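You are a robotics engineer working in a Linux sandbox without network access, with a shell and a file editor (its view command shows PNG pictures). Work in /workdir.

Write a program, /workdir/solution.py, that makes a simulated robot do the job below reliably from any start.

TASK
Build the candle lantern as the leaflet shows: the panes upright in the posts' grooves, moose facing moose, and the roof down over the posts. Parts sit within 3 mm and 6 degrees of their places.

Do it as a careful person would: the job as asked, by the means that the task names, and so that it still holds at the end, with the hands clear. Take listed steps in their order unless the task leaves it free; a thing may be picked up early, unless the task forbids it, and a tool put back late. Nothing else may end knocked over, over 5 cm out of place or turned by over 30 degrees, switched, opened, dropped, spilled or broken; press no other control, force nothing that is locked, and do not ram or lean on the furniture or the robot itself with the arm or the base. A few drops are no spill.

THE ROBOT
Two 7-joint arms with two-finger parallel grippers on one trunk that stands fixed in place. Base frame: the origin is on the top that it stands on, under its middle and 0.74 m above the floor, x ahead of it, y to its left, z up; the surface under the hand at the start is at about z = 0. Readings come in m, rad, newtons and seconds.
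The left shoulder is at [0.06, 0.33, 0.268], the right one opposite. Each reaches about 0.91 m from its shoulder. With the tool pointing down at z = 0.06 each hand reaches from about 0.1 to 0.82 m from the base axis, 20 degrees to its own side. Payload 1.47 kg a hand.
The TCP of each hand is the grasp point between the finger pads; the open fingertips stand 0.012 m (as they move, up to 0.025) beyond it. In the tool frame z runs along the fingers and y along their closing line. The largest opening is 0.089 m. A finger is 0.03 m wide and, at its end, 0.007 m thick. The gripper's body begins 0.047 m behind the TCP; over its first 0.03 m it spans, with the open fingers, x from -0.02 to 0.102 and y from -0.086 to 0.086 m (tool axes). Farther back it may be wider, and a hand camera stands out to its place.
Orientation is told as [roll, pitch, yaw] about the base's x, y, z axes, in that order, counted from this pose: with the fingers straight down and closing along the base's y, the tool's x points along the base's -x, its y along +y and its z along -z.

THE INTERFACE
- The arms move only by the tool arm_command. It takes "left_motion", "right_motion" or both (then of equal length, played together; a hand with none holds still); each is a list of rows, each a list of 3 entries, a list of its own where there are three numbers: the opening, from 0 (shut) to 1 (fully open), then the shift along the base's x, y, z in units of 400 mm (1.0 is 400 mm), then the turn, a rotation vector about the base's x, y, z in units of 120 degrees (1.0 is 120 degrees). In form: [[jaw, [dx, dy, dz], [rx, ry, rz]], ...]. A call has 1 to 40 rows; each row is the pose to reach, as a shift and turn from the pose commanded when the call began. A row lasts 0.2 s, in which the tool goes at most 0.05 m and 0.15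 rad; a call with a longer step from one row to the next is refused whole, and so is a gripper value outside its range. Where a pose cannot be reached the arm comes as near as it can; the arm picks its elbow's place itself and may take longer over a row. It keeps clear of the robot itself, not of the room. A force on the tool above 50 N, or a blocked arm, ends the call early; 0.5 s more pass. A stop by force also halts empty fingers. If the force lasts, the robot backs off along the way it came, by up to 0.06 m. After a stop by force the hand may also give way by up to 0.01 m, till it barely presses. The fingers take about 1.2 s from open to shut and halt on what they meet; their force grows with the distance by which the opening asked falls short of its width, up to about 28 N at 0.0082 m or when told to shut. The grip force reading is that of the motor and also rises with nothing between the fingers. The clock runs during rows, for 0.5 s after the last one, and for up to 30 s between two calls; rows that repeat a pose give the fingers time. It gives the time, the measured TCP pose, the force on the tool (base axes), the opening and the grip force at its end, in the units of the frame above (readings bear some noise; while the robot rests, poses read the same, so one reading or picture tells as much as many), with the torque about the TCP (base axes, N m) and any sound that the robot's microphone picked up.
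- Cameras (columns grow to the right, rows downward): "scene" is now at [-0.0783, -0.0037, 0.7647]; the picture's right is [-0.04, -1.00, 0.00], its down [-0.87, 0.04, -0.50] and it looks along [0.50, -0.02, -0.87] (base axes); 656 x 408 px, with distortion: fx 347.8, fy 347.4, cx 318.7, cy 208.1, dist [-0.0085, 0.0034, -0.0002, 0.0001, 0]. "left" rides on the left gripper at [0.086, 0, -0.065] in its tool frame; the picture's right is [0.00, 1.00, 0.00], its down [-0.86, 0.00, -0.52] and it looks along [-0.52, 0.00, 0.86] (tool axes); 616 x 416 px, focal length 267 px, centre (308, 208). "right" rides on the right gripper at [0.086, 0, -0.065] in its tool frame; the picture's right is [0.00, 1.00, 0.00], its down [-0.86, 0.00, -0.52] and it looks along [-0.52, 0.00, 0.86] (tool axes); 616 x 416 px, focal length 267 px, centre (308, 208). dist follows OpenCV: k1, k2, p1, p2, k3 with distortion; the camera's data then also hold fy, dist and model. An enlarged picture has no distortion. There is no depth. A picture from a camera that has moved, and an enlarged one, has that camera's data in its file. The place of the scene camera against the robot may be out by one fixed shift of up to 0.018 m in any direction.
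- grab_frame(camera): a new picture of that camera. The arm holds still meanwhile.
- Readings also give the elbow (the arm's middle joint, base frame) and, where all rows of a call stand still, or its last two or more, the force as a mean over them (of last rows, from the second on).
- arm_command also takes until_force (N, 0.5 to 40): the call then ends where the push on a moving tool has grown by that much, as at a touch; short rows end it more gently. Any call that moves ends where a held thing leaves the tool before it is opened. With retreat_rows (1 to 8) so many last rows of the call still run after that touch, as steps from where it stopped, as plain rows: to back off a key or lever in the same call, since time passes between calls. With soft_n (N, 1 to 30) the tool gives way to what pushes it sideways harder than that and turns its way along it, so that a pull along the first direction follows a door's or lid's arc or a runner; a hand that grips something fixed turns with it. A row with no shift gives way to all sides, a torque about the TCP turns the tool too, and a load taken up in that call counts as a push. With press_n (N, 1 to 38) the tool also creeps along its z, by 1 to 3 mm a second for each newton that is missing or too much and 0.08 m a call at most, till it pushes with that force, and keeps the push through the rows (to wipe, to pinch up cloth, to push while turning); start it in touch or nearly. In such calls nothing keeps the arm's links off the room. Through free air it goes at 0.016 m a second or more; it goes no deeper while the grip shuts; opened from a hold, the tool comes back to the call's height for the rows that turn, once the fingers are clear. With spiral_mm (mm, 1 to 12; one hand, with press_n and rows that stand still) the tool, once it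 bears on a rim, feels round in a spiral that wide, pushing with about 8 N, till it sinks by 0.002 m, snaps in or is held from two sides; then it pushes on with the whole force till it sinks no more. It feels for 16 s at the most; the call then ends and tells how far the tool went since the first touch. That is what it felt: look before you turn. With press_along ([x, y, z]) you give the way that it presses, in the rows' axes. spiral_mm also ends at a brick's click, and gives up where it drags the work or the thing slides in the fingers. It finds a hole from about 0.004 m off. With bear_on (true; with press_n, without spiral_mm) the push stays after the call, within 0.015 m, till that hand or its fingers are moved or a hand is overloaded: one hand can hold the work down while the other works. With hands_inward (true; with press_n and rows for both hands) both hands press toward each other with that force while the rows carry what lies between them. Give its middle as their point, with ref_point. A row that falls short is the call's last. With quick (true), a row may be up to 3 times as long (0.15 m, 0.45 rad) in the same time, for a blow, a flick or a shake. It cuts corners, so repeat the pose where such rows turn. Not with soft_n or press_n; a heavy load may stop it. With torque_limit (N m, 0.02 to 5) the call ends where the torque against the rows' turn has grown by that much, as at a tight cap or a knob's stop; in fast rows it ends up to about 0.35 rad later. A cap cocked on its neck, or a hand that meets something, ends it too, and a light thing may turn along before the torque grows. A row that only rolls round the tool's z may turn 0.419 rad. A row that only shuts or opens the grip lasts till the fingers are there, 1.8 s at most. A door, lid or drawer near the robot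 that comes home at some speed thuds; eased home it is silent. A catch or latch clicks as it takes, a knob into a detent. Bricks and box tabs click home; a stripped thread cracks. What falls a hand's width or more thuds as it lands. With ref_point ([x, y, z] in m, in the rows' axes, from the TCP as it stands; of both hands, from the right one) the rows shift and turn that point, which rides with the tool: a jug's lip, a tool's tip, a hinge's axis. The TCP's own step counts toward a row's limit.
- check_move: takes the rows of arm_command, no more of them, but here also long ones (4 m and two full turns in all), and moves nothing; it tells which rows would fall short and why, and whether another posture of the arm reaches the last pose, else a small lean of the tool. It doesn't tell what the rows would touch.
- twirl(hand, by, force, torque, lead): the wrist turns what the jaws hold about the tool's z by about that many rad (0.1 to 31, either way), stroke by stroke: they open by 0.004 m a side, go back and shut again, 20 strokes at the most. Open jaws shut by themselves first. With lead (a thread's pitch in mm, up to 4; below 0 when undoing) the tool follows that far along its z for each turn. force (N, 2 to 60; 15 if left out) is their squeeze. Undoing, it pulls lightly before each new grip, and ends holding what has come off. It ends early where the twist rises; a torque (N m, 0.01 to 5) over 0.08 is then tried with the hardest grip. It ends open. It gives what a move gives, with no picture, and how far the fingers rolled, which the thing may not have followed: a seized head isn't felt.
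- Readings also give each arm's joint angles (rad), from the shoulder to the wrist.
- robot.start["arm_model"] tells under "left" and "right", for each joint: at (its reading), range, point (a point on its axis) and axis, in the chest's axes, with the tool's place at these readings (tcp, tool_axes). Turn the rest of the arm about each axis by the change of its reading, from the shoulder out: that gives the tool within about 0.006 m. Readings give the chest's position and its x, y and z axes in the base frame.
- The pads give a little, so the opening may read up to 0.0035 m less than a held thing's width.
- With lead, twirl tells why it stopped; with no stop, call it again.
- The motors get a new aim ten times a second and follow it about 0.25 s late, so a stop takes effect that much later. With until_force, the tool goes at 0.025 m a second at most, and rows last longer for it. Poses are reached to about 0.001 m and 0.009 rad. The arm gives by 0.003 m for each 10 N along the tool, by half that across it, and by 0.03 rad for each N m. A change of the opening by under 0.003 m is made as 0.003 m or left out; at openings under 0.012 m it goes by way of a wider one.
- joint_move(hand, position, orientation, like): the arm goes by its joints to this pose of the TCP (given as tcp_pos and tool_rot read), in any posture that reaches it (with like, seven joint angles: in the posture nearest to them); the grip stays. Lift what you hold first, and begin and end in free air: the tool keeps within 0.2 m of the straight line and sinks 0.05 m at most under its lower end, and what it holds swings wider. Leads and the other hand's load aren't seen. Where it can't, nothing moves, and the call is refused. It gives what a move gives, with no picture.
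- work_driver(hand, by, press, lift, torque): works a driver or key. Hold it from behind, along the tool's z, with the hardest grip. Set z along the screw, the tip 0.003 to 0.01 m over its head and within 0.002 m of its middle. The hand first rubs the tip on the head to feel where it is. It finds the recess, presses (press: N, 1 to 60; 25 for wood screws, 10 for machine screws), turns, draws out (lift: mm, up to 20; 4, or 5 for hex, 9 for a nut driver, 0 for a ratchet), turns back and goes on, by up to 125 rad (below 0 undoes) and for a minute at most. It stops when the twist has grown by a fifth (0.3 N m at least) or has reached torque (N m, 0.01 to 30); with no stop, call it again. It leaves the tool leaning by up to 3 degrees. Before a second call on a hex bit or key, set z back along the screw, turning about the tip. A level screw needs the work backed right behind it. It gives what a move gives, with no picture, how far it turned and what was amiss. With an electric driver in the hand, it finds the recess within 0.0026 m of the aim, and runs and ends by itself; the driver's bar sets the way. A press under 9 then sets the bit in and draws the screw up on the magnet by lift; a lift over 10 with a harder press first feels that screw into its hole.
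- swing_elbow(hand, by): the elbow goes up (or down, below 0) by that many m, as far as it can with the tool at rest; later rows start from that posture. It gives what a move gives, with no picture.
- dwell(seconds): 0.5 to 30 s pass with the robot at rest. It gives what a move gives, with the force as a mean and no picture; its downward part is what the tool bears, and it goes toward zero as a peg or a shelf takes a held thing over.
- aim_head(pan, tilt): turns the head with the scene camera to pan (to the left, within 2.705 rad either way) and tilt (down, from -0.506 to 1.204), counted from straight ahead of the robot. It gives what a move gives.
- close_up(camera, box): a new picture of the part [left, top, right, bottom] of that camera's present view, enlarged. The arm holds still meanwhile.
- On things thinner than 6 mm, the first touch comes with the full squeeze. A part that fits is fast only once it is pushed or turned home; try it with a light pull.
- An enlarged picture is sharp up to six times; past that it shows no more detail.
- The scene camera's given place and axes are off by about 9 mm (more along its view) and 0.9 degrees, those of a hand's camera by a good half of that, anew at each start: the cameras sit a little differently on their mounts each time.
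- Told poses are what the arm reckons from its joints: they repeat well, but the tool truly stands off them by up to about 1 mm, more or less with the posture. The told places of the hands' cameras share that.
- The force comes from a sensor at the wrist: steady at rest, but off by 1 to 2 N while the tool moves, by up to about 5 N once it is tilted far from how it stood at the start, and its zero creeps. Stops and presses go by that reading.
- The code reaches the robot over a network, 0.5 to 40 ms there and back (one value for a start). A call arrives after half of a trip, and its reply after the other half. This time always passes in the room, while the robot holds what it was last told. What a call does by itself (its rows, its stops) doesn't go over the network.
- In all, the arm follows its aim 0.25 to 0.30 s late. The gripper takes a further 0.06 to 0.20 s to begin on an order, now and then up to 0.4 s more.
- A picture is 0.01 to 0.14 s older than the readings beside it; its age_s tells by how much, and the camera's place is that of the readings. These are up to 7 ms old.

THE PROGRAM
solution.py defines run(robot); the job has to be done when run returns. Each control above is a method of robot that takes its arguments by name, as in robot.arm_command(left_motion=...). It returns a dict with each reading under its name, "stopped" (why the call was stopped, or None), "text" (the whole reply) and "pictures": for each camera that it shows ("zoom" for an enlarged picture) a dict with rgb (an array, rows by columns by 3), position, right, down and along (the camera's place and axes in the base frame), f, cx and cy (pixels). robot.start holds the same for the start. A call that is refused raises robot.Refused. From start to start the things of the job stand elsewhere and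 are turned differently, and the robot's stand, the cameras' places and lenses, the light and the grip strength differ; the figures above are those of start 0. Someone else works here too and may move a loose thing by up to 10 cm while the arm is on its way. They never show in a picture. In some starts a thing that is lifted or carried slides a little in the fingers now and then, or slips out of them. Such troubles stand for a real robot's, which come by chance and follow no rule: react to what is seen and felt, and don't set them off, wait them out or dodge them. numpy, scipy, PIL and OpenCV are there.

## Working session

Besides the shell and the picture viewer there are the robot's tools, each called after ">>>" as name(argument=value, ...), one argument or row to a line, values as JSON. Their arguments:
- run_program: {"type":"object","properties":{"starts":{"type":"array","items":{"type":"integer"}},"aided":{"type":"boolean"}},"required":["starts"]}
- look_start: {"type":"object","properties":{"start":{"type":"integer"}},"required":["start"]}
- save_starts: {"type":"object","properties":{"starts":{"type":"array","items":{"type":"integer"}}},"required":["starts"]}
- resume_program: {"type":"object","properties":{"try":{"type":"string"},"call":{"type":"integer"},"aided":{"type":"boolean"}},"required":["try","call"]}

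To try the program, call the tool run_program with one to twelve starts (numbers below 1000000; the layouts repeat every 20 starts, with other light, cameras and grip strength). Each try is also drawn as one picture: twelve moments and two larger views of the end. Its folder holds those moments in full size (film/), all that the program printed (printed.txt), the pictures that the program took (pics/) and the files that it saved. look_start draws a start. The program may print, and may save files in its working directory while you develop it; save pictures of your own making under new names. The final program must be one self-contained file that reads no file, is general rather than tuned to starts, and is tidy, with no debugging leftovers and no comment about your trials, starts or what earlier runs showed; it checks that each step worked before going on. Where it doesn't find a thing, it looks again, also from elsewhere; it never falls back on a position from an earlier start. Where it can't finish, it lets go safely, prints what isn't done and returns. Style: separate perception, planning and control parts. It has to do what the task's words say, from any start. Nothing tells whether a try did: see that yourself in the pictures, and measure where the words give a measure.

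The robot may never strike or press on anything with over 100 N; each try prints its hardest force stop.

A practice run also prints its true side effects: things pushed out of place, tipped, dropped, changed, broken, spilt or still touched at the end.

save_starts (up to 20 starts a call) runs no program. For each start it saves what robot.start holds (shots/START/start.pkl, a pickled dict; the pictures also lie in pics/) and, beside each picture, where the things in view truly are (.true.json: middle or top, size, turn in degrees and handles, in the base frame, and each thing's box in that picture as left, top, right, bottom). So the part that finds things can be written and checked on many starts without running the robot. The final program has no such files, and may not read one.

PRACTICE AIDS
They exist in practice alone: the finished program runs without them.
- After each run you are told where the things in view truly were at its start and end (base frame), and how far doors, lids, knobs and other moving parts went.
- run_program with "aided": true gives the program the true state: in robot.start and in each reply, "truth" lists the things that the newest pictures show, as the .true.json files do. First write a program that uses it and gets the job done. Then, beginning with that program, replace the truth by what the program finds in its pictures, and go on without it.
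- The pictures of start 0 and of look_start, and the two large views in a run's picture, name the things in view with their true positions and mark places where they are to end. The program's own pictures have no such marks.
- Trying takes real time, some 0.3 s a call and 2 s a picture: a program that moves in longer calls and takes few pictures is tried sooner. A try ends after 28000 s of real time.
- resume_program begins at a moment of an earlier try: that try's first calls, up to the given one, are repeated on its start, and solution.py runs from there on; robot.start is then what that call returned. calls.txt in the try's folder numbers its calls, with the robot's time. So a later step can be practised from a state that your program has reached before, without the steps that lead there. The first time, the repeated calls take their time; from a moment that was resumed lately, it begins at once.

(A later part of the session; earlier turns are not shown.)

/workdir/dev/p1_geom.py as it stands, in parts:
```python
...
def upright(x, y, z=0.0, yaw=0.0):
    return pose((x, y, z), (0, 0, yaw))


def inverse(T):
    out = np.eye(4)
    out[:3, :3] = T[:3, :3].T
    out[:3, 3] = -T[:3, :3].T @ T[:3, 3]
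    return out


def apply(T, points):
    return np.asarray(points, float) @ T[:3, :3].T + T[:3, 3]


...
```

>>> run_program(
  starts=[0,1,2,3,4,5,6,7,8,9,20,21],
  aided=true,
)

```text
start 0: the program ran to its end; ended at 14 s after 10 calls; force stops 0; side effects: none; picture: runs/008_start0/film.png
truly, at the start (base frame, m): lantern base middle [0.344, -0.007, 0.017], turned 77.0 degrees; pillar candle middle [0.524, 0.261, 0.03], turned 84.0 degrees; grooved post middle [0.3, 0.28, 0.075], turned -59.0 degrees; grooved post middle [0.351, 0.311, 0.075], turned 31.0 degrees; grooved post middle [0.331, 0.229, 0.075], turned 31.0 degrees; grooved post middle [0.382, 0.26, 0.075], turned -149.0 degrees; moose pane middle [0.387, -0.234, 0.062], turned -66.0 degrees; pine pane middle [0.427, -0.325, 0.062], turned -66.0 degrees; moose pane middle [0.478, -0.303, 0.062], turned -66.0 degrees; pine pane middle [0.438, -0.211, 0.062], turned -66.0 degrees; copper roof middle [0.231, -0.232, 0.035], turned 81.0 degrees; pane block middle [0.432, -0.268, 0.012], turned -66.0 degrees; lantern leaflet middle [0.641, 0.01, 0.133], turned -89.0 degrees; post block middle [0.341, 0.27, 0.012], turned -59.0 degrees
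truly, at the end (base frame, m): lantern base middle [0.344, -0.007, 0.017], turned 77.0 degrees; pillar candle middle [0.524, 0.261, 0.03], turned 84.0 degrees; grooved post middle [0.3, 0.28, 0.075], turned -59.0 degrees; grooved post middle [0.351, 0.311, 0.075], turned 31.0 degrees; grooved post middle [0.331, 0.229, 0.075], turned 31.0 degrees; grooved post middle [0.382, 0.26, 0.075], turned -149.0 degrees; moose pane middle [0.387, -0.234, 0.062], turned -66.0 degrees; pine pane middle [0.427, -0.325, 0.062], turned -66.0 degrees; moose pane middle [0.478, -0.303, 0.062], turned -66.0 degrees; pine pane middle [0.438, -0.211, 0.062], turned -66.0 degrees; copper roof middle [0.231, -0.232, 0.035], turned 81.0 degrees; end plate middle [0.451, 0.502, 0.071], turned -90.0 degrees; filter pad middle [0.451, 0.537, 0.071], turned -90.0 degrees; hollow frame middle [0.451, 0.572, 0.071], turned -90.0 degrees; post block middle [0.341, 0.27, 0.012], turned -59.0 degrees; filter pad middle [0.451, 0.607, 0.071], turned -90.0 degrees

start 1: the program ran to its end; ended at 14 s after 10 calls; force stops 0; side effects: none; picture: runs/008_start1/film.png
truly, at the start (base frame, m): lantern base middle [0.36, 0.036, 0.017], turned 91.0 degrees; pillar candle middle [0.486, 0.109, 0.03], turned 21.0 degrees; grooved post middle [0.401, 0.284, 0.075], turned -103.0 degrees; grooved post middle [0.459, 0.271, 0.075], turned -13.0 degrees; grooved post middle [0.387, 0.226, 0.075], turned -13.0 degrees; grooved post middle [0.446, 0.212, 0.075], turned 167.0 degrees; moose pane middle [0.401, -0.244, 0.062], turned -63.0 degrees; pine pane middle [0.445, -0.333, 0.062], turned -63.0 degrees; moose pane middle [0.495, -0.308, 0.062], turned -63.0 degrees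; pine pane middle [0.451, -0.219, 0.062], turned -63.0 degrees; copper roof middle [0.128, -0.127, 0.035], turned 9.0 degrees; pane block middle [0.448, -0.276, 0.012], turned -63.0 degrees; post block middle [0.423, 0.248, 0.012], turned -103.0 degrees; lantern leaflet middle [0.641, 0.07, 0.133], turned -95.0 degrees; end plate middle [0.451, 0.502, 0.071], turned -90.0 degrees
truly, at the end (base frame, m): lantern base middle [0.36, 0.036, 0.017], turned 91.0 degrees; pillar candle middle [0.486, 0.109, 0.03], turned 21.0 degrees; grooved post middle [0.401, 0.284, 0.075], turned -103.0 degrees; grooved post middle [0.459, 0.271, 0.075], turned -13.0 degrees; grooved post middle [0.387, 0.226, 0.075], turned -13.0 degrees; grooved post middle [0.446, 0.212, 0.075], turned 167.0 degrees; moose pane middle [0.401, -0.244, 0.062], turned -63.0 degrees; pine pane middle [0.445, -0.333, 0.062], turned -63.0 degrees; moose pane middle [0.495, -0.308, 0.062], turned -63.0 degrees; pine pane middle [0.451, -0.219, 0.062], turned -63.0 degrees; copper roof middle [0.128, -0.127, 0.035], turned 9.0 degrees; end plate middle [0.451, 0.502, 0.071], turned -90.0 degrees; filter pad middle [0.451, 0.537, 0.071], turned -90.0 degrees; hollow frame middle [0.451, 0.572, 0.071], turned -90.0 degrees; filter pad middle [0.451, 0.607, 0.071], turned -90.0 degrees; pressure gauge middle [0.276, 0.64, 0.021], turned -90.0 degrees

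start 2: the program ran to its end; ended at 14 s after 10 calls; force stops 0; side effects: none; picture: runs/008_start2/film.png
truly, at the start (base frame, m): lantern base middle [0.173, 0.182, 0.017], turned 53.0 degrees; pillar candle middle [0.432, 0.108, 0.03], turned -107.0 degrees; grooved post middle [0.371, 0.268, 0.075], turned -75.0 degrees; grooved post middle [0.429, 0.283, 0.075], turned 15.0 degrees; grooved post middle [0.386, 0.21, 0.075], turned 15.0 degrees; grooved post middle [0.444, 0.225, 0.075], turned -165.0 degrees; moose pane middle [0.326, -0.146, 0.062], turned -80.0 degrees; pine pane middle [0.344, -0.245, 0.062], turned -80.0 degrees; moose pane middle [0.398, -0.235, 0.062], turned -80.0 degrees; pine pane middle [0.381, -0.137, 0.062], turned -80.0 degrees; copper roof middle [0.195, -0.164, 0.035], turned 145.0 degrees; post block middle [0.408, 0.247, 0.012], turned -75.0 degrees; lantern leaflet middle [0.609, 0.003, 0.133], turned -89.0 degrees; pane block middle [0.362, -0.191, 0.012], turned -80.0 degrees; end plate middle [0.451, 0.502, 0.071], turned -90.0 degrees; filter pad middle [0.451, 0.537, 0.071], turned -90.0 degrees
truly, at the end (base frame, m): lantern base middle [0.173, 0.182, 0.017], turned 53.0 degrees; pillar candle middle [0.432, 0.108, 0.03], turned -107.0 degrees; grooved post middle [0.371, 0.268, 0.075], turned -75.0 degrees; grooved post middle [0.429, 0.283, 0.075], turned 15.0 degrees; grooved post middle [0.386, 0.21, 0.075], turned 15.0 degrees; grooved post middle [0.444, 0.225, 0.075], turned -165.0 degrees; moose pane middle [0.326, -0.146, 0.062], turned -80.0 degrees; pine pane middle [0.344, -0.245, 0.062], turned -80.0 degrees; moose pane middle [0.398, -0.235, 0.062], turned -80.0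 degrees; pine pane middle [0.381, -0.137, 0.062], turned -80.0 degrees; copper roof middle [0.195, -0.164, 0.035], turned 145.0 degrees; end plate middle [0.451, 0.502, 0.071], turned -90.0 degrees; filter pad middle [0.451, 0.537, 0.071], turned -90.0 degrees; hollow frame middle [0.451, 0.572, 0.071], turned -90.0 degrees; filter pad middle [0.451, 0.607, 0.071], turned -90.0 degrees; pane block middle [0.362, -0.191, 0.012], turned -80.0 degrees

start 3: the program ran to its end; ended at 14 s after 10 calls; force stops 0; side effects: none; picture: runs/008_start3/film.png
truly, at the start (base frame, m): lantern base middle [0.369, 0.071, 0.017], turned -180.0 degrees; pillar candle middle [0.223, 0.361, 0.03], turned -104.0 degrees; grooved post middle [0.282, 0.262, 0.075], turned -92.0 degrees; grooved post middle [0.342, 0.26, 0.075], turned -2.0 degrees; grooved post middle [0.28, 0.202, 0.075], turned -2.0 degrees; grooved post middle [0.34, 0.2, 0.075], turned 178.0 degrees; moose pane middle [0.347, -0.122, 0.062], turned -87.0 degrees; pine pane middle [0.353, -0.222, 0.062], turned -87.0 degrees; moose pane middle [0.409, -0.218, 0.062], turned -87.0 degrees; pine pane middle [0.402, -0.118, 0.062], turned -87.0 degrees; copper roof middle [0.208, -0.292, 0.035], turned -56.0 degrees; pane block middle [0.378, -0.17, 0.012], turned -87.0 degrees; post block middle [0.311, 0.231, 0.012], turned -92.0 degrees; lantern leaflet middle [0.55, 0.02, 0.133], turned -90.0 degrees; end plate middle [0.351, 0.502, 0.071], turned -90.0 degrees
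truly, at the end (base frame, m): lantern base middle [0.369, 0.071, 0.017], turned -180.0 degrees; pillar candle middle [0.223, 0.361, 0.03], turned -104.0 degrees; grooved post middle [0.282, 0.262, 0.075], turned -92.0 degrees; grooved post middle [0.342, 0.26, 0.075], turned -2.0 degrees; grooved post middle [0.28, 0.202, 0.075], turned -2.0 degrees; grooved post middle [0.34, 0.2, 0.075], turned 178.0 degrees; moose pane middle [0.347, -0.122, 0.062], turned -87.0 degrees; pine pane middle [0.353, -0.222, 0.062], turned -87.0 degrees; moose pane middle [0.409, -0.218, 0.062], turned -87.0 degrees; pine pane middle [0.402, -0.118, 0.062], turned -87.0 degrees; copper roof middle [0.208, -0.292, 0.035], turned -56.0 degrees; end plate middle [0.351, 0.502, 0.071], turned -90.0 degrees; filter pad middle [0.351, 0.537, 0.071], turned -90.0 degrees; hollow frame middle [0.351, 0.572, 0.071], turned -90.0 degrees; filter pad middle [0.351, 0.607, 0.071], turned -90.0 degrees; waffle plate middle [0.351, 0.642, 0.071], turned 90.0 degrees

start 4: the program ran to its end; ended at 15 s after 10 calls; force stops 0; side effects: none; picture: runs/008_start4/film.png
truly, at the start (base frame, m): lantern base middle [0.358, 0.018, 0.017], turned 1.0 degrees; pillar candle middle [0.202, 0.049, 0.03], turned 129.0 degrees; grooved post middle [0.301, 0.231, 0.075], turned -120.0 degrees; grooved post middle [0.353, 0.2, 0.075], turned -30.0 degrees; grooved post middle [0.271, 0.179, 0.075], turned -30.0 degrees; grooved post middle [0.323, 0.149, 0.075], turned 150.0 degrees; moose pane middle [0.394, -0.197, 0.062], turned -93.0 degrees; pine pane middle [0.389, -0.296, 0.062], turned -93.0 degrees; moose pane middle [0.444, -0.299, 0.062], turned -93.0 degrees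; pine pane middle [0.45, -0.2, 0.062], turned -93.0 degrees; copper roof middle [0.128, -0.174, 0.035], turned -35.0 degrees; lantern leaflet middle [0.561, 0.122, 0.133], turned -91.0 degrees; pane block middle [0.419, -0.248, 0.012], turned -93.0 degrees; post block middle [0.312, 0.19, 0.012], turned -120.0 degrees
truly, at the end (base frame, m): lantern base middle [0.358, 0.018, 0.017], turned 1.0 degrees; pillar candle middle [0.202, 0.049, 0.03], turned 129.0 degrees; grooved post middle [0.301, 0.231, 0.075], turned -120.0 degrees; grooved post middle [0.353, 0.2, 0.075], turned -30.0 degrees; grooved post middle [0.271, 0.179, 0.075], turned -30.0 degrees; grooved post middle [0.323, 0.149, 0.075], turned 150.0 degrees; moose pane middle [0.394, -0.197, 0.062], turned -93.0 degrees; pine pane middle [0.389, -0.296, 0.062], turned -93.0 degrees; moose pane middle [0.444, -0.299, 0.062], turned -93.0 degrees; pine pane middle [0.45, -0.2, 0.062], turned -93.0 degrees; copper roof middle [0.128, -0.174, 0.035], turned -35.0 degrees; end plate middle [0.401, 0.502, 0.071], turned -90.0 degrees; filter pad middle [0.401, 0.537, 0.071], turned -90.0 degrees; hollow frame middle [0.401, 0.572, 0.071], turned -90.0 degrees; filter pad middle [0.401, 0.607, 0.071], turned -90.0 degrees; waffle plate middle [0.401, 0.642, 0.071], turned 90.0 degrees

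start 5: the program ran to its end; ended at 14 s after 10 calls; force stops 0; side effects: none; picture: runs/008_start5/film.png
truly, at the start (base frame, m): lantern base middle [0.397, 0.048, 0.017], turned -89.0 degrees; pillar candle middle [0.173, 0.239, 0.03], turned 166.0 degrees; grooved post middle [0.327, 0.222, 0.075], turned -80.0 degrees; grooved post middle [0.387, 0.232, 0.075], turned 10.0 degrees; grooved post middle [0.337, 0.163, 0.075], turned 10.0 degrees; grooved post middle [0.397, 0.173, 0.075], turned -170.0 degrees; moose pane middle [0.333, -0.258, 0.062], turned -90.0 degrees; pine pane middle [0.334, -0.358, 0.062], turned -90.0 degrees; moose pane middle [0.39, -0.358, 0.062], turned -90.0 degrees; pine pane middle [0.389, -0.258, 0.062], turned -90.0 degrees; copper roof middle [0.22, -0.009, 0.035], turned 1.0 degrees; pane block middle [0.361, -0.308, 0.012], turned -90.0 degrees; post block middle [0.362, 0.197, 0.012], turned -80.0 degrees; lantern leaflet middle [0.595, -0.021, 0.133], turned -89.0 degrees; end plate middle [0.401, 0.452, 0.071], turned -90.0 degrees
truly, at the end (base frame, m): lantern base middle [0.397, 0.048, 0.017], turned -89.0 degrees; pillar candle middle [0.173, 0.239, 0.03], turned 166.0 degrees; grooved post middle [0.327, 0.222, 0.075], turned -80.0 degrees; grooved post middle [0.387, 0.232, 0.075], turned 10.0 degrees; grooved post middle [0.337, 0.163, 0.075], turned 10.0 degrees; grooved post middle [0.397, 0.173, 0.075], turned -170.0 degrees; moose pane middle [0.333, -0.258, 0.062], turned -90.0 degrees; pine pane middle [0.334, -0.358, 0.062], turned -90.0 degrees; moose pane middle [0.39, -0.358, 0.062], turned -90.0 degrees; pine pane middle [0.389, -0.258, 0.062], turned -90.0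 degrees; copper roof middle [0.22, -0.009, 0.035], turned 1.0 degrees; end plate middle [0.401, 0.452, 0.071], turned -90.0 degrees; filter pad middle [0.401, 0.487, 0.071], turned -90.0 degrees; hollow frame middle [0.401, 0.522, 0.071], turned -90.0 degrees; filter pad middle [0.401, 0.557, 0.071], turned -90.0 degrees; waffle plate middle [0.401, 0.592, 0.071], turned 90.0 degrees

start 6: the program ran to its end; ended at 15 s after 10 calls; force stops 0; side effects: none; picture: runs/008_start6/film.png
truly, at the start (base frame, m): lantern base middle [0.382, 0.052, 0.017], turned 65.0 degrees; pillar candle middle [0.235, 0.155, 0.03], turned -72.0 degrees; grooved post middle [0.346, 0.315, 0.075], turned -71.0 degrees; grooved post middle [0.403, 0.334, 0.075], turned 19.0 degrees; grooved post middle [0.365, 0.258, 0.075], turned 19.0 degrees; grooved post middle [0.422, 0.277, 0.075], turned -161.0 degrees; moose pane middle [0.379, -0.184, 0.062], turned -109.0 degrees; pine pane middle [0.346, -0.279, 0.062], turned -109.0 degrees; moose pane middle [0.399, -0.297, 0.062], turned -109.0 degrees; pine pane middle [0.432, -0.202, 0.062], turned -109.0 degrees; copper roof middle [0.115, -0.183, 0.035], turned -71.0 degrees; lantern leaflet middle [0.591, 0.082, 0.133], turned -92.0 degrees; pane block middle [0.389, -0.241, 0.012], turned -109.0 degrees; post block middle [0.384, 0.296, 0.012], turned -71.0 degrees
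truly, at the end (base frame, m): lantern base middle [0.382, 0.052, 0.017], turned 65.0 degrees; pillar candle middle [0.235, 0.155, 0.03], turned -72.0 degrees; grooved post middle [0.346, 0.315, 0.075], turned -71.0 degrees; grooved post middle [0.403, 0.334, 0.075], turned 19.0 degrees; grooved post middle [0.365, 0.258, 0.075], turned 19.0 degrees; grooved post middle [0.422, 0.277, 0.075], turned -161.0 degrees; moose pane middle [0.379, -0.184, 0.062], turned -109.0 degrees; pine pane middle [0.346, -0.279, 0.062], turned -109.0 degrees; moose pane middle [0.399, -0.297, 0.062], turned -109.0 degrees; pine pane middle [0.432, -0.202, 0.062], turned -109.0 degrees; copper roof middle [0.115, -0.183, 0.035], turned -71.0 degrees; end plate middle [0.401, 0.552, 0.071], turned -90.0 degrees; filter pad middle [0.401, 0.587, 0.071], turned -90.0 degrees; hollow frame middle [0.401, 0.622, 0.071], turned -90.0 degrees; post block middle [0.384, 0.296, 0.012], turned -71.0 degrees; filter pad middle [0.401, 0.657, 0.071], turned -90.0 degrees

start 7: the program ran to its end; ended at 14 s after 10 calls; force stops 0; side effects: none; picture: runs/008_start7/film.png
truly, at the start (base frame, m): lantern base middle [0.179, 0.084, 0.017], turned -49.0 degrees; pillar candle middle [0.375, -0.077, 0.03], turned 78.0 degrees; grooved post middle [0.288, 0.336, 0.075], turned -118.0 degrees; grooved post middle [0.341, 0.308, 0.075], turned -28.0 degrees; grooved post middle [0.26, 0.283, 0.075], turned -28.0 degrees; grooved post middle [0.313, 0.255, 0.075], turned 152.0 degrees; moose pane middle [0.27, -0.185, 0.062], turned -82.0 degrees; pine pane middle [0.283, -0.284, 0.062], turned -82.0 degrees; moose pane middle [0.338, -0.276, 0.062], turned -82.0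 degrees; pine pane middle [0.325, -0.177, 0.062], turned -82.0 degrees; copper roof middle [0.055, -0.145, 0.035], turned -116.0 degrees; lantern leaflet middle [0.549, 0.052, 0.133], turned -88.0 degrees; post block middle [0.301, 0.296, 0.012], turned -118.0 degrees; pane block middle [0.304, -0.23, 0.012], turned -82.0 degrees; end plate middle [0.351, 0.552, 0.071], turned -90.0 degrees; filter pad middle [0.351, 0.587, 0.071], turned -90.0 degrees
truly, at the end (base frame, m): lantern base middle [0.179, 0.084, 0.017], turned -49.0 degrees; pillar candle middle [0.375, -0.077, 0.03], turned 78.0 degrees; grooved post middle [0.288, 0.336, 0.075], turned -118.0 degrees; grooved post middle [0.341, 0.308, 0.075], turned -28.0 degrees; grooved post middle [0.26, 0.283, 0.075], turned -28.0 degrees; grooved post middle [0.313, 0.255, 0.075], turned 152.0 degrees; moose pane middle [0.27, -0.185, 0.062], turned -82.0 degrees; pine pane middle [0.283, -0.284, 0.062], turned -82.0 degrees; moose pane middle [0.338, -0.276, 0.062], turned -82.0 degrees; pine pane middle [0.325, -0.177, 0.062], turned -82.0 degrees; copper roof middle [0.055, -0.145, 0.035], turned -116.0 degrees; end plate middle [0.351, 0.552, 0.071], turned -90.0 degrees; filter pad middle [0.351, 0.587, 0.071], turned -90.0 degrees; hollow frame middle [0.351, 0.622, 0.071], turned -90.0 degrees; post block middle [0.301, 0.296, 0.012], turned -118.0 degrees; filter pad middle [0.351, 0.657, 0.071], turned -90.0 degrees

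start 8: the program ran to its end; ended at 15 s after 10 calls; force stops 0; side effects: none; picture: runs/008_start8/film.png
truly, at the start (base frame, m): lantern base middle [0.356, 0.063, 0.017], turned 65.0 degrees; pillar candle middle [0.232, -0.006, 0.03], turned -83.0 degrees; grooved post middle [0.224, 0.258, 0.075], turned -94.0 degrees; grooved post middle [0.284, 0.254, 0.075], turned -4.0 degrees; grooved post middle [0.22, 0.198, 0.075], turned -4.0 degrees; grooved post middle [0.28, 0.194, 0.075], turned 176.0 degrees; moose pane middle [0.355, -0.113, 0.062], turned -97.0 degrees; pine pane middle [0.344, -0.212, 0.062], turned -97.0 degrees; moose pane middle [0.399, -0.218, 0.062], turned -97.0 degrees; pine pane middle [0.411, -0.119, 0.062], turned -97.0 degrees; copper roof middle [0.179, -0.131, 0.035], turned -46.0 degrees; lantern leaflet middle [0.563, -0.044, 0.133], turned -93.0 degrees; pane block middle [0.377, -0.165, 0.012], turned -97.0 degrees; post block middle [0.252, 0.226, 0.012], turned -94.0 degrees; end plate middle [0.401, 0.552, 0.071], turned -90.0 degrees; filter pad middle [0.401, 0.587, 0.071], turned -90.0 degrees
truly, at the end (base frame, m): lantern base middle [0.356, 0.063, 0.017], turned 65.0 degrees; pillar candle middle [0.232, -0.006, 0.03], turned -83.0 degrees; grooved post middle [0.224, 0.258, 0.075], turned -94.0 degrees; grooved post middle [0.284, 0.254, 0.075], turned -4.0 degrees; grooved post middle [0.22, 0.198, 0.075], turned -4.0 degrees; grooved post middle [0.28, 0.194, 0.075], turned 176.0 degrees; moose pane middle [0.355, -0.113, 0.062], turned -97.0 degrees; pine pane middle [0.344, -0.212, 0.062], turned -97.0 degrees; moose pane middle [0.399, -0.218, 0.062], turned -97.0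 degrees; pine pane middle [0.411, -0.119, 0.062], turned -97.0 degrees; copper roof middle [0.179, -0.131, 0.035], turned -46.0 degrees; end plate middle [0.401, 0.552, 0.071], turned -90.0 degrees; filter pad middle [0.401, 0.587, 0.071], turned -90.0 degrees; hollow frame middle [0.401, 0.622, 0.071], turned -90.0 degrees; pane block middle [0.377, -0.165, 0.012], turned -97.0 degrees; filter pad middle [0.401, 0.657, 0.071], turned -90.0 degrees

start 9: the program ran to its end; ended at 14 s after 10 calls; force stops 0; side effects: none; picture: runs/008_start9/film.png
truly, at the start (base frame, m): lantern base middle [0.36, 0.062, 0.017], turned 53.0 degrees; pillar candle middle [0.505, -0.142, 0.03], turned 119.0 degrees; grooved post middle [0.258, 0.252, 0.075], turned -82.0 degrees; grooved post middle [0.318, 0.26, 0.075], turned 8.0 degrees; grooved post middle [0.267, 0.192, 0.075], turned 8.0 degrees; grooved post middle [0.326, 0.201, 0.075], turned -172.0 degrees; moose pane middle [0.34, -0.179, 0.062], turned -104.0 degrees; pine pane middle [0.316, -0.277, 0.062], turned -104.0 degrees; moose pane middle [0.371, -0.29, 0.062], turned -104.0 degrees; pine pane middle [0.394, -0.192, 0.062], turned -104.0 degrees; copper roof middle [0.171, -0.174, 0.035], turned 125.0 degrees; pane block middle [0.355, -0.235, 0.012], turned -104.0 degrees; post block middle [0.292, 0.226, 0.012], turned -82.0 degrees; lantern leaflet middle [0.65, 0.02, 0.133], turned -90.0 degrees; end plate middle [0.451, 0.502, 0.071], turned -90.0 degrees; filter pad middle [0.451, 0.537, 0.071], turned -90.0 degrees
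truly, at the end (base frame, m): lantern base middle [0.36, 0.062, 0.017], turned 53.0 degrees; pillar candle middle [0.505, -0.142, 0.03], turned 119.0 degrees; grooved post middle [0.258, 0.252, 0.075], turned -82.0 degrees; grooved post middle [0.318, 0.26, 0.075], turned 8.0 degrees; grooved post middle [0.267, 0.192, 0.075], turned 8.0 degrees; grooved post middle [0.326, 0.201, 0.075], turned -172.0 degrees; moose pane middle [0.34, -0.179, 0.062], turned -104.0 degrees; pine pane middle [0.316, -0.277, 0.062], turned -104.0 degrees; moose pane middle [0.371, -0.29, 0.062], turned -104.0 degrees; pine pane middle [0.394, -0.192, 0.062], turned -104.0 degrees; copper roof middle [0.171, -0.174, 0.035], turned 125.0 degrees; end plate middle [0.451, 0.502, 0.071], turned -90.0 degrees; filter pad middle [0.451, 0.537, 0.071], turned -90.0 degrees; hollow frame middle [0.451, 0.572, 0.071], turned -90.0 degrees; filter pad middle [0.451, 0.607, 0.071], turned -90.0 degrees; pane block middle [0.355, -0.235, 0.012], turned -104.0 degrees

start 20: the program ran to its end; ended at 14 s after 10 calls; force stops 0; side effects: none; picture: runs/008_start20/film.png
truly, at the start (base frame, m): lantern base middle [0.344, -0.007, 0.017], turned 77.0 degrees; pillar candle middle [0.524, 0.261, 0.03], turned 84.0 degrees; grooved post middle [0.3, 0.28, 0.075], turned -59.0 degrees; grooved post middle [0.351, 0.311, 0.075], turned 31.0 degrees; grooved post middle [0.331, 0.229, 0.075], turned 31.0 degrees; grooved post middle [0.382, 0.26, 0.075], turned -149.0 degrees; moose pane middle [0.387, -0.234, 0.062], turned -66.0 degrees; pine pane middle [0.427, -0.325, 0.062], turned -66.0 degrees; moose pane middle [0.478, -0.303, 0.062], turned -66.0 degrees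; pine pane middle [0.438, -0.211, 0.062], turned -66.0 degrees; copper roof middle [0.231, -0.232, 0.035], turned 81.0 degrees; post block middle [0.341, 0.27, 0.012], turned -59.0 degrees; pane block middle [0.432, -0.268, 0.012], turned -66.0 degrees; lantern leaflet middle [0.641, 0.01, 0.133], turned -89.0 degrees
truly, at the end (base frame, m): lantern base middle [0.344, -0.007, 0.017], turned 77.0 degrees; pillar candle middle [0.524, 0.261, 0.03], turned 84.0 degrees; grooved post middle [0.3, 0.28, 0.075], turned -59.0 degrees; grooved post middle [0.351, 0.311, 0.075], turned 31.0 degrees; grooved post middle [0.331, 0.229, 0.075], turned 31.0 degrees; grooved post middle [0.382, 0.26, 0.075], turned -149.0 degrees; moose pane middle [0.387, -0.234, 0.062], turned -66.0 degrees; pine pane middle [0.427, -0.325, 0.062], turned -66.0 degrees; moose pane middle [0.478, -0.303, 0.062], turned -66.0 degrees; pine pane middle [0.438, -0.211, 0.062], turned -66.0 degrees; copper roof middle [0.231, -0.232, 0.035], turned 81.0 degrees; end plate middle [0.451, 0.502, 0.071], turned -90.0 degrees; filter pad middle [0.451, 0.537, 0.071], turned -90.0 degrees; hollow frame middle [0.451, 0.572, 0.071], turned -90.0 degrees; post block middle [0.341, 0.27, 0.012], turned -59.0 degrees; filter pad middle [0.451, 0.607, 0.071], turned -90.0 degrees

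start 21: the program ran to its end; ended at 14 s after 10 calls; force stops 0; side effects: none; picture: runs/008_start21/film.png
truly, at the start (base frame, m): lantern base middle [0.36, 0.036, 0.017], turned 91.0 degrees; pillar candle middle [0.486, 0.109, 0.03], turned 21.0 degrees; grooved post middle [0.401, 0.284, 0.075], turned -103.0 degrees; grooved post middle [0.459, 0.271, 0.075], turned -13.0 degrees; grooved post middle [0.387, 0.226, 0.075], turned -13.0 degrees; grooved post middle [0.446, 0.212, 0.075], turned 167.0 degrees; moose pane middle [0.401, -0.244, 0.062], turned -63.0 degrees; pine pane middle [0.445, -0.333, 0.062], turned -63.0 degrees; moose pane middle [0.495, -0.308, 0.062], turned -63.0 degrees; pine pane middle [0.451, -0.219, 0.062], turned -63.0 degrees; copper roof middle [0.128, -0.127, 0.035], turned 9.0 degrees; pane block middle [0.448, -0.276, 0.012], turned -63.0 degrees; post block middle [0.423, 0.248, 0.012], turned -103.0 degrees; lantern leaflet middle [0.641, 0.07, 0.133], turned -95.0 degrees
truly, at the end (base frame, m): lantern base middle [0.36, 0.036, 0.017], turned 91.0 degrees; pillar candle middle [0.486, 0.109, 0.03], turned 21.0 degrees; grooved post middle [0.401, 0.284, 0.075], turned -103.0 degrees; grooved post middle [0.459, 0.271, 0.075], turned -13.0 degrees; grooved post middle [0.387, 0.226, 0.075], turned -13.0 degrees; grooved post middle [0.446, 0.212, 0.075], turned 167.0 degrees; moose pane middle [0.401, -0.244, 0.062], turned -63.0 degrees; pine pane middle [0.445, -0.333, 0.062], turned -63.0 degrees; moose pane middle [0.495, -0.308, 0.062], turned -63.0 degrees; pine pane middle [0.451, -0.219, 0.062], turned -63.0 degrees; copper roof middle [0.128, -0.127, 0.035], turned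 9.0 degrees; end plate middle [0.451, 0.502, 0.071], turned -90.0 degrees; filter pad middle [0.451, 0.537, 0.071], turned -90.0 degrees; hollow frame middle [0.451, 0.572, 0.071], turned -90.0 degrees; filter pad middle [0.451, 0.607, 0.071], turned -90.0 degrees; pressure gauge middle [0.276, 0.64, 0.021], turned -90.0 degrees
```

```bash
cd /workdir; cat > dev/col.py <<'EOF'
import pickle,glob,numpy as np,cv2
from PIL import Image
np.set_printoptions(suppress=True,precision=2,linewidth=200)
fs=sorted(glob.glob('runs/008_*/survey.pkl'))
ims=[]
def proj(p,P):
    d=np.array(P)-p['position'];z=d@p['along'];return np.stack([p['cx']+p['f']*(d@p['right'])/z,p['cy']+p['f']*(d@p['down'])/z],-1)
for f in fs[:12]:
    D=pickle.load(open(f,'rb')); p=D['zoom']; rgb=p['rgb']; print(f,rgb.shape,p['f'],p.get('fy'),np.median(rgb.reshape(-1,3),0),np.median(D['left']['rgb'].reshape(-1,3),0),np.median(D['right']['rgb'].reshape(-1,3),0))
    ims.append(rgb)
H=max(i.shape[0] for i in ims);W=max(i.shape[1] for i in ims)
M=np.zeros((H*2,W*2,3),np.uint8)
for k,j in enumerate([0,2,5,8]):
    i=ims[j]; M[(k//2)*H:(k//2)*H+i.shape[0],(k%2)*W:(k%2)*W+i.shape[1]]=i
Image.fromarray(M).save('m1.png')
EOF
python3 dev/col.py
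```

```text
runs/008_start0/survey.pkl (412, 656, 3) 501.6 None [137. 101.  77.] [142. 106.  83.] [147. 105.  82.]
runs/008_start1/survey.pkl (412, 656, 3) 501.2 None [158. 114.  85.] [152. 109.  84.] [142. 104.  79.]
runs/008_start2/survey.pkl (412, 656, 3) 501.5 None [143. 107.  83.] [154. 112.  87.] [157. 119.  94.]
runs/008_start20/survey.pkl (412, 656, 3) 501.6 None [149. 111.  82.] [144. 104.  79.] [169. 129. 103.]
runs/008_start21/survey.pkl (412, 656, 3) 501.5 None [159. 116.  88.] [139.  97.  74.] [134. 100.  80.]
runs/008_start3/survey.pkl (412, 656, 3) 501.6 None [147. 103.  75.] [136.  96.  72.] [141. 100.  77.]
runs/008_start4/survey.pkl (412, 656, 3) 501.8 None [156. 113.  84.] [137.  97.  76.] [145. 110.  88.]
runs/008_start5/survey.pkl (412, 656, 3) 501.3 None [128.  94.  72.] [121.  86.  65.] [152. 113.  89.]
runs/008_start6/survey.pkl (412, 656, 3) 501.5 None [142. 104.  78.] [151. 110.  83.] [134. 100.  80.]
runs/008_start7/survey.pkl (412, 656, 3) 501.4 None [152. 109.  78.] [156. 112.  85.] [156. 110.  83.]
runs/008_start8/survey.pkl (412, 656, 3) 501.4 None [150. 109.  81.] [145. 105.  77.] [128. 115. 102.]
runs/008_start9/survey.pkl (412, 656, 3) 501.6 None [148. 111.  83.] [163. 124.  98.] [146. 112.  87.]
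```

View /workdir/m1.png

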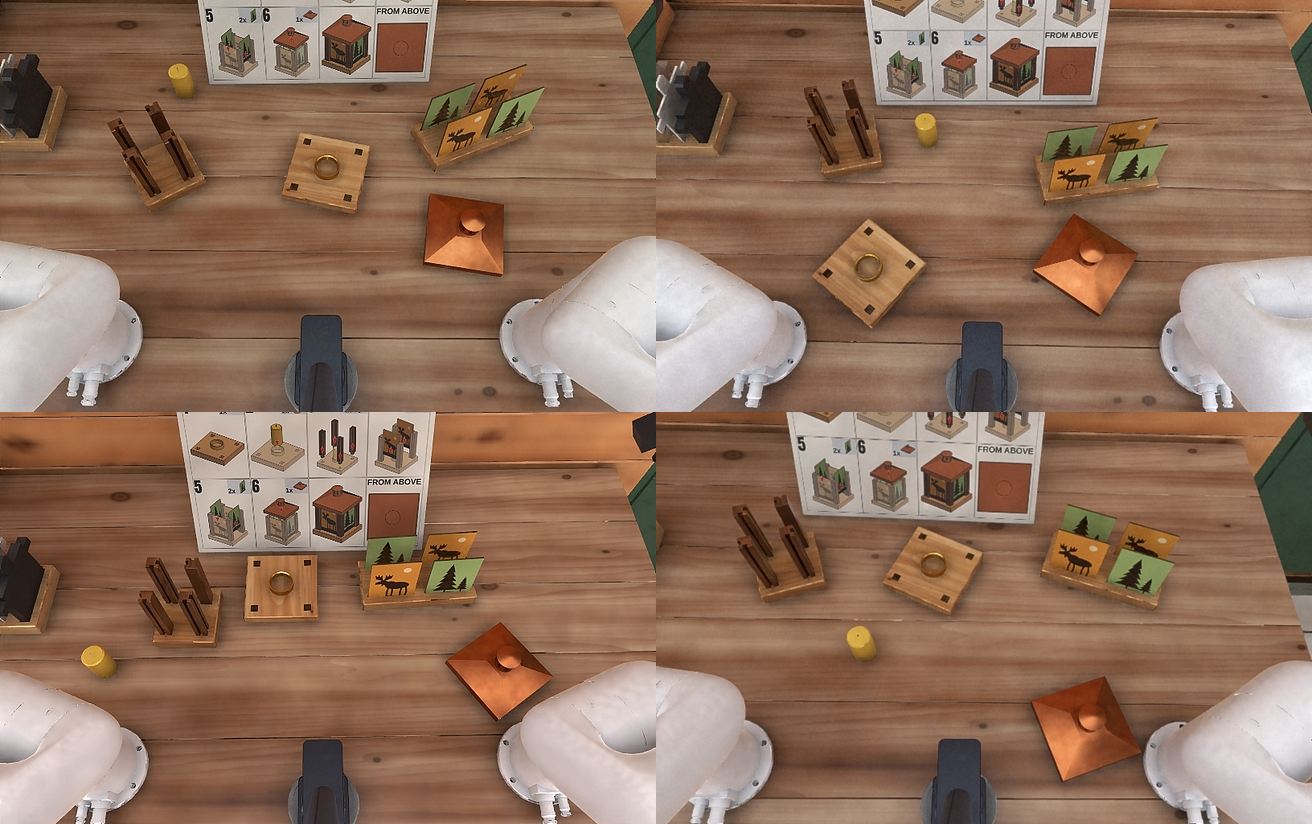

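```bash
cd /workdir; cat > dev/col.py <<'EOF'
exec(open('dev/p1_geom.py').read())
import pickle,glob
from PIL import Image
np.set_printoptions(suppress=True,precision=3,linewidth=200)
fs=sorted(glob.glob('runs/008_*/survey.pkl'))
def ramp(v,a,b): return np.clip((v-a)/(b-a),0,1)
def feats(rgb):
    L=np.log(cv2.GaussianBlur(rgb.astype(np.float32),(0,0),0.7)+4)
    a=L[...,0]-L[...,1]; b=L[...,1]-L[...,2]; l=L[...,:2].mean(-1)
    wood=(abs(a-.31)<.12)&(abs(b-.28)<.12)
    a=a-np.median(a[wood])+.30; b=b-np.median(b[wood])+.27; l=l-np.median(l[wood])
    F=dict(yellow=ramp(b,.6,.85)*ramp(a,.33,.25)*ramp(a,0.02,.08),
      orange=ramp(b,.62,.8)*ramp(a,.27,.35)*ramp(a-b,-.15,-.3),
      green=ramp(a,.14,.04)*ramp(b,.2,.32),
      copper=ramp(a,.41,.5)*ramp(a-b,-.35,-.2)*ramp(L[...,0]-np.median(L[...,0][wood]),-.6,-.35),
      dark=ramp(l,-.25,-.6)*ramp(a+b,.25,.45),
      pale=ramp(b,.33,.43)*ramp(a,.45,.38)*ramp(b,.8,.65)*ramp(l,-.2,0)*ramp(a,.15,.22),
      white=ramp(abs(a)+abs(b),.28,.16)*ramp(l,-.1,.1))
    return F
ims=[]
for f in fs:
    D=pickle.load(open(f,'rb')); p=D['raw']; F=feats(p['rgb'])
    t=[t for t in D['truth'] if 'lantern leaf' in t['name']][0]
    m=cv2.morphologyEx((F['white']>.5).astype(np.uint8),cv2.MORPH_CLOSE,np.ones((3,3))); m[170:]=0; m[:,:170]=0; m[:,470:]=0
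    c=max(cv2.findContours(m,cv2.RETR_EXTERNAL,cv2.CHAIN_APPROX_NONE)[0],key=cv2.contourArea)
    q=cv2.approxPolyDP(cv2.convexHull(c),5,True)[:,0]+.5
    out=[]
    for u,v in q:
        z=0.003 if v>q[:,1].mean() else .265
        d=p['along']+p['right']*(u-p['cx'])/p['f']+p['down']*(v-p['cy'])/p['f']; P=p['position']+d*(z-p['position'][2])/d[2]
        out.append(apply(inverse(upright(*t['centre'][:2],0,np.radians(t['yaw']+90))),P))
    print(np.array(out).ravel())
for f,k in[(fs[0],'zoom'),(fs[5],'zoom'),(fs[2],'left'),(fs[10],'right')]:
    rgb=pickle.load(open(f,'rb'))[k]['rgb'][:412,:616]; F=feats(rgb)
    col=dict(yellow=(255,255,0),orange=(255,0,255),green=(0,255,0),copper=(255,0,0),dark=(0,80,255),pale=(0,160,160),white=(200,200,200))
    o=sum(F[n][...,None]*np.array(c) for n,c in col.items()).clip(0,255).astype(np.uint8)
    ims.append(np.hstack([rgb,o]))
Image.fromarray(np.vstack(ims)).save('m1.png')
EOF
python3 dev/col.py
```

```text
Traceback (most recent call last):
  File "/workdir/dev/col.py", line 23, in <module>
    t=[t for t in D['truth'] if 'lantern leaf' in t['name']][0]
      ~~~~~~~~~~~~~~~~~~~~~~~~~~~~~~~~~~~~~~~~~~~~~~~~~~~~~~^^^
IndexError: list index out of range
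```

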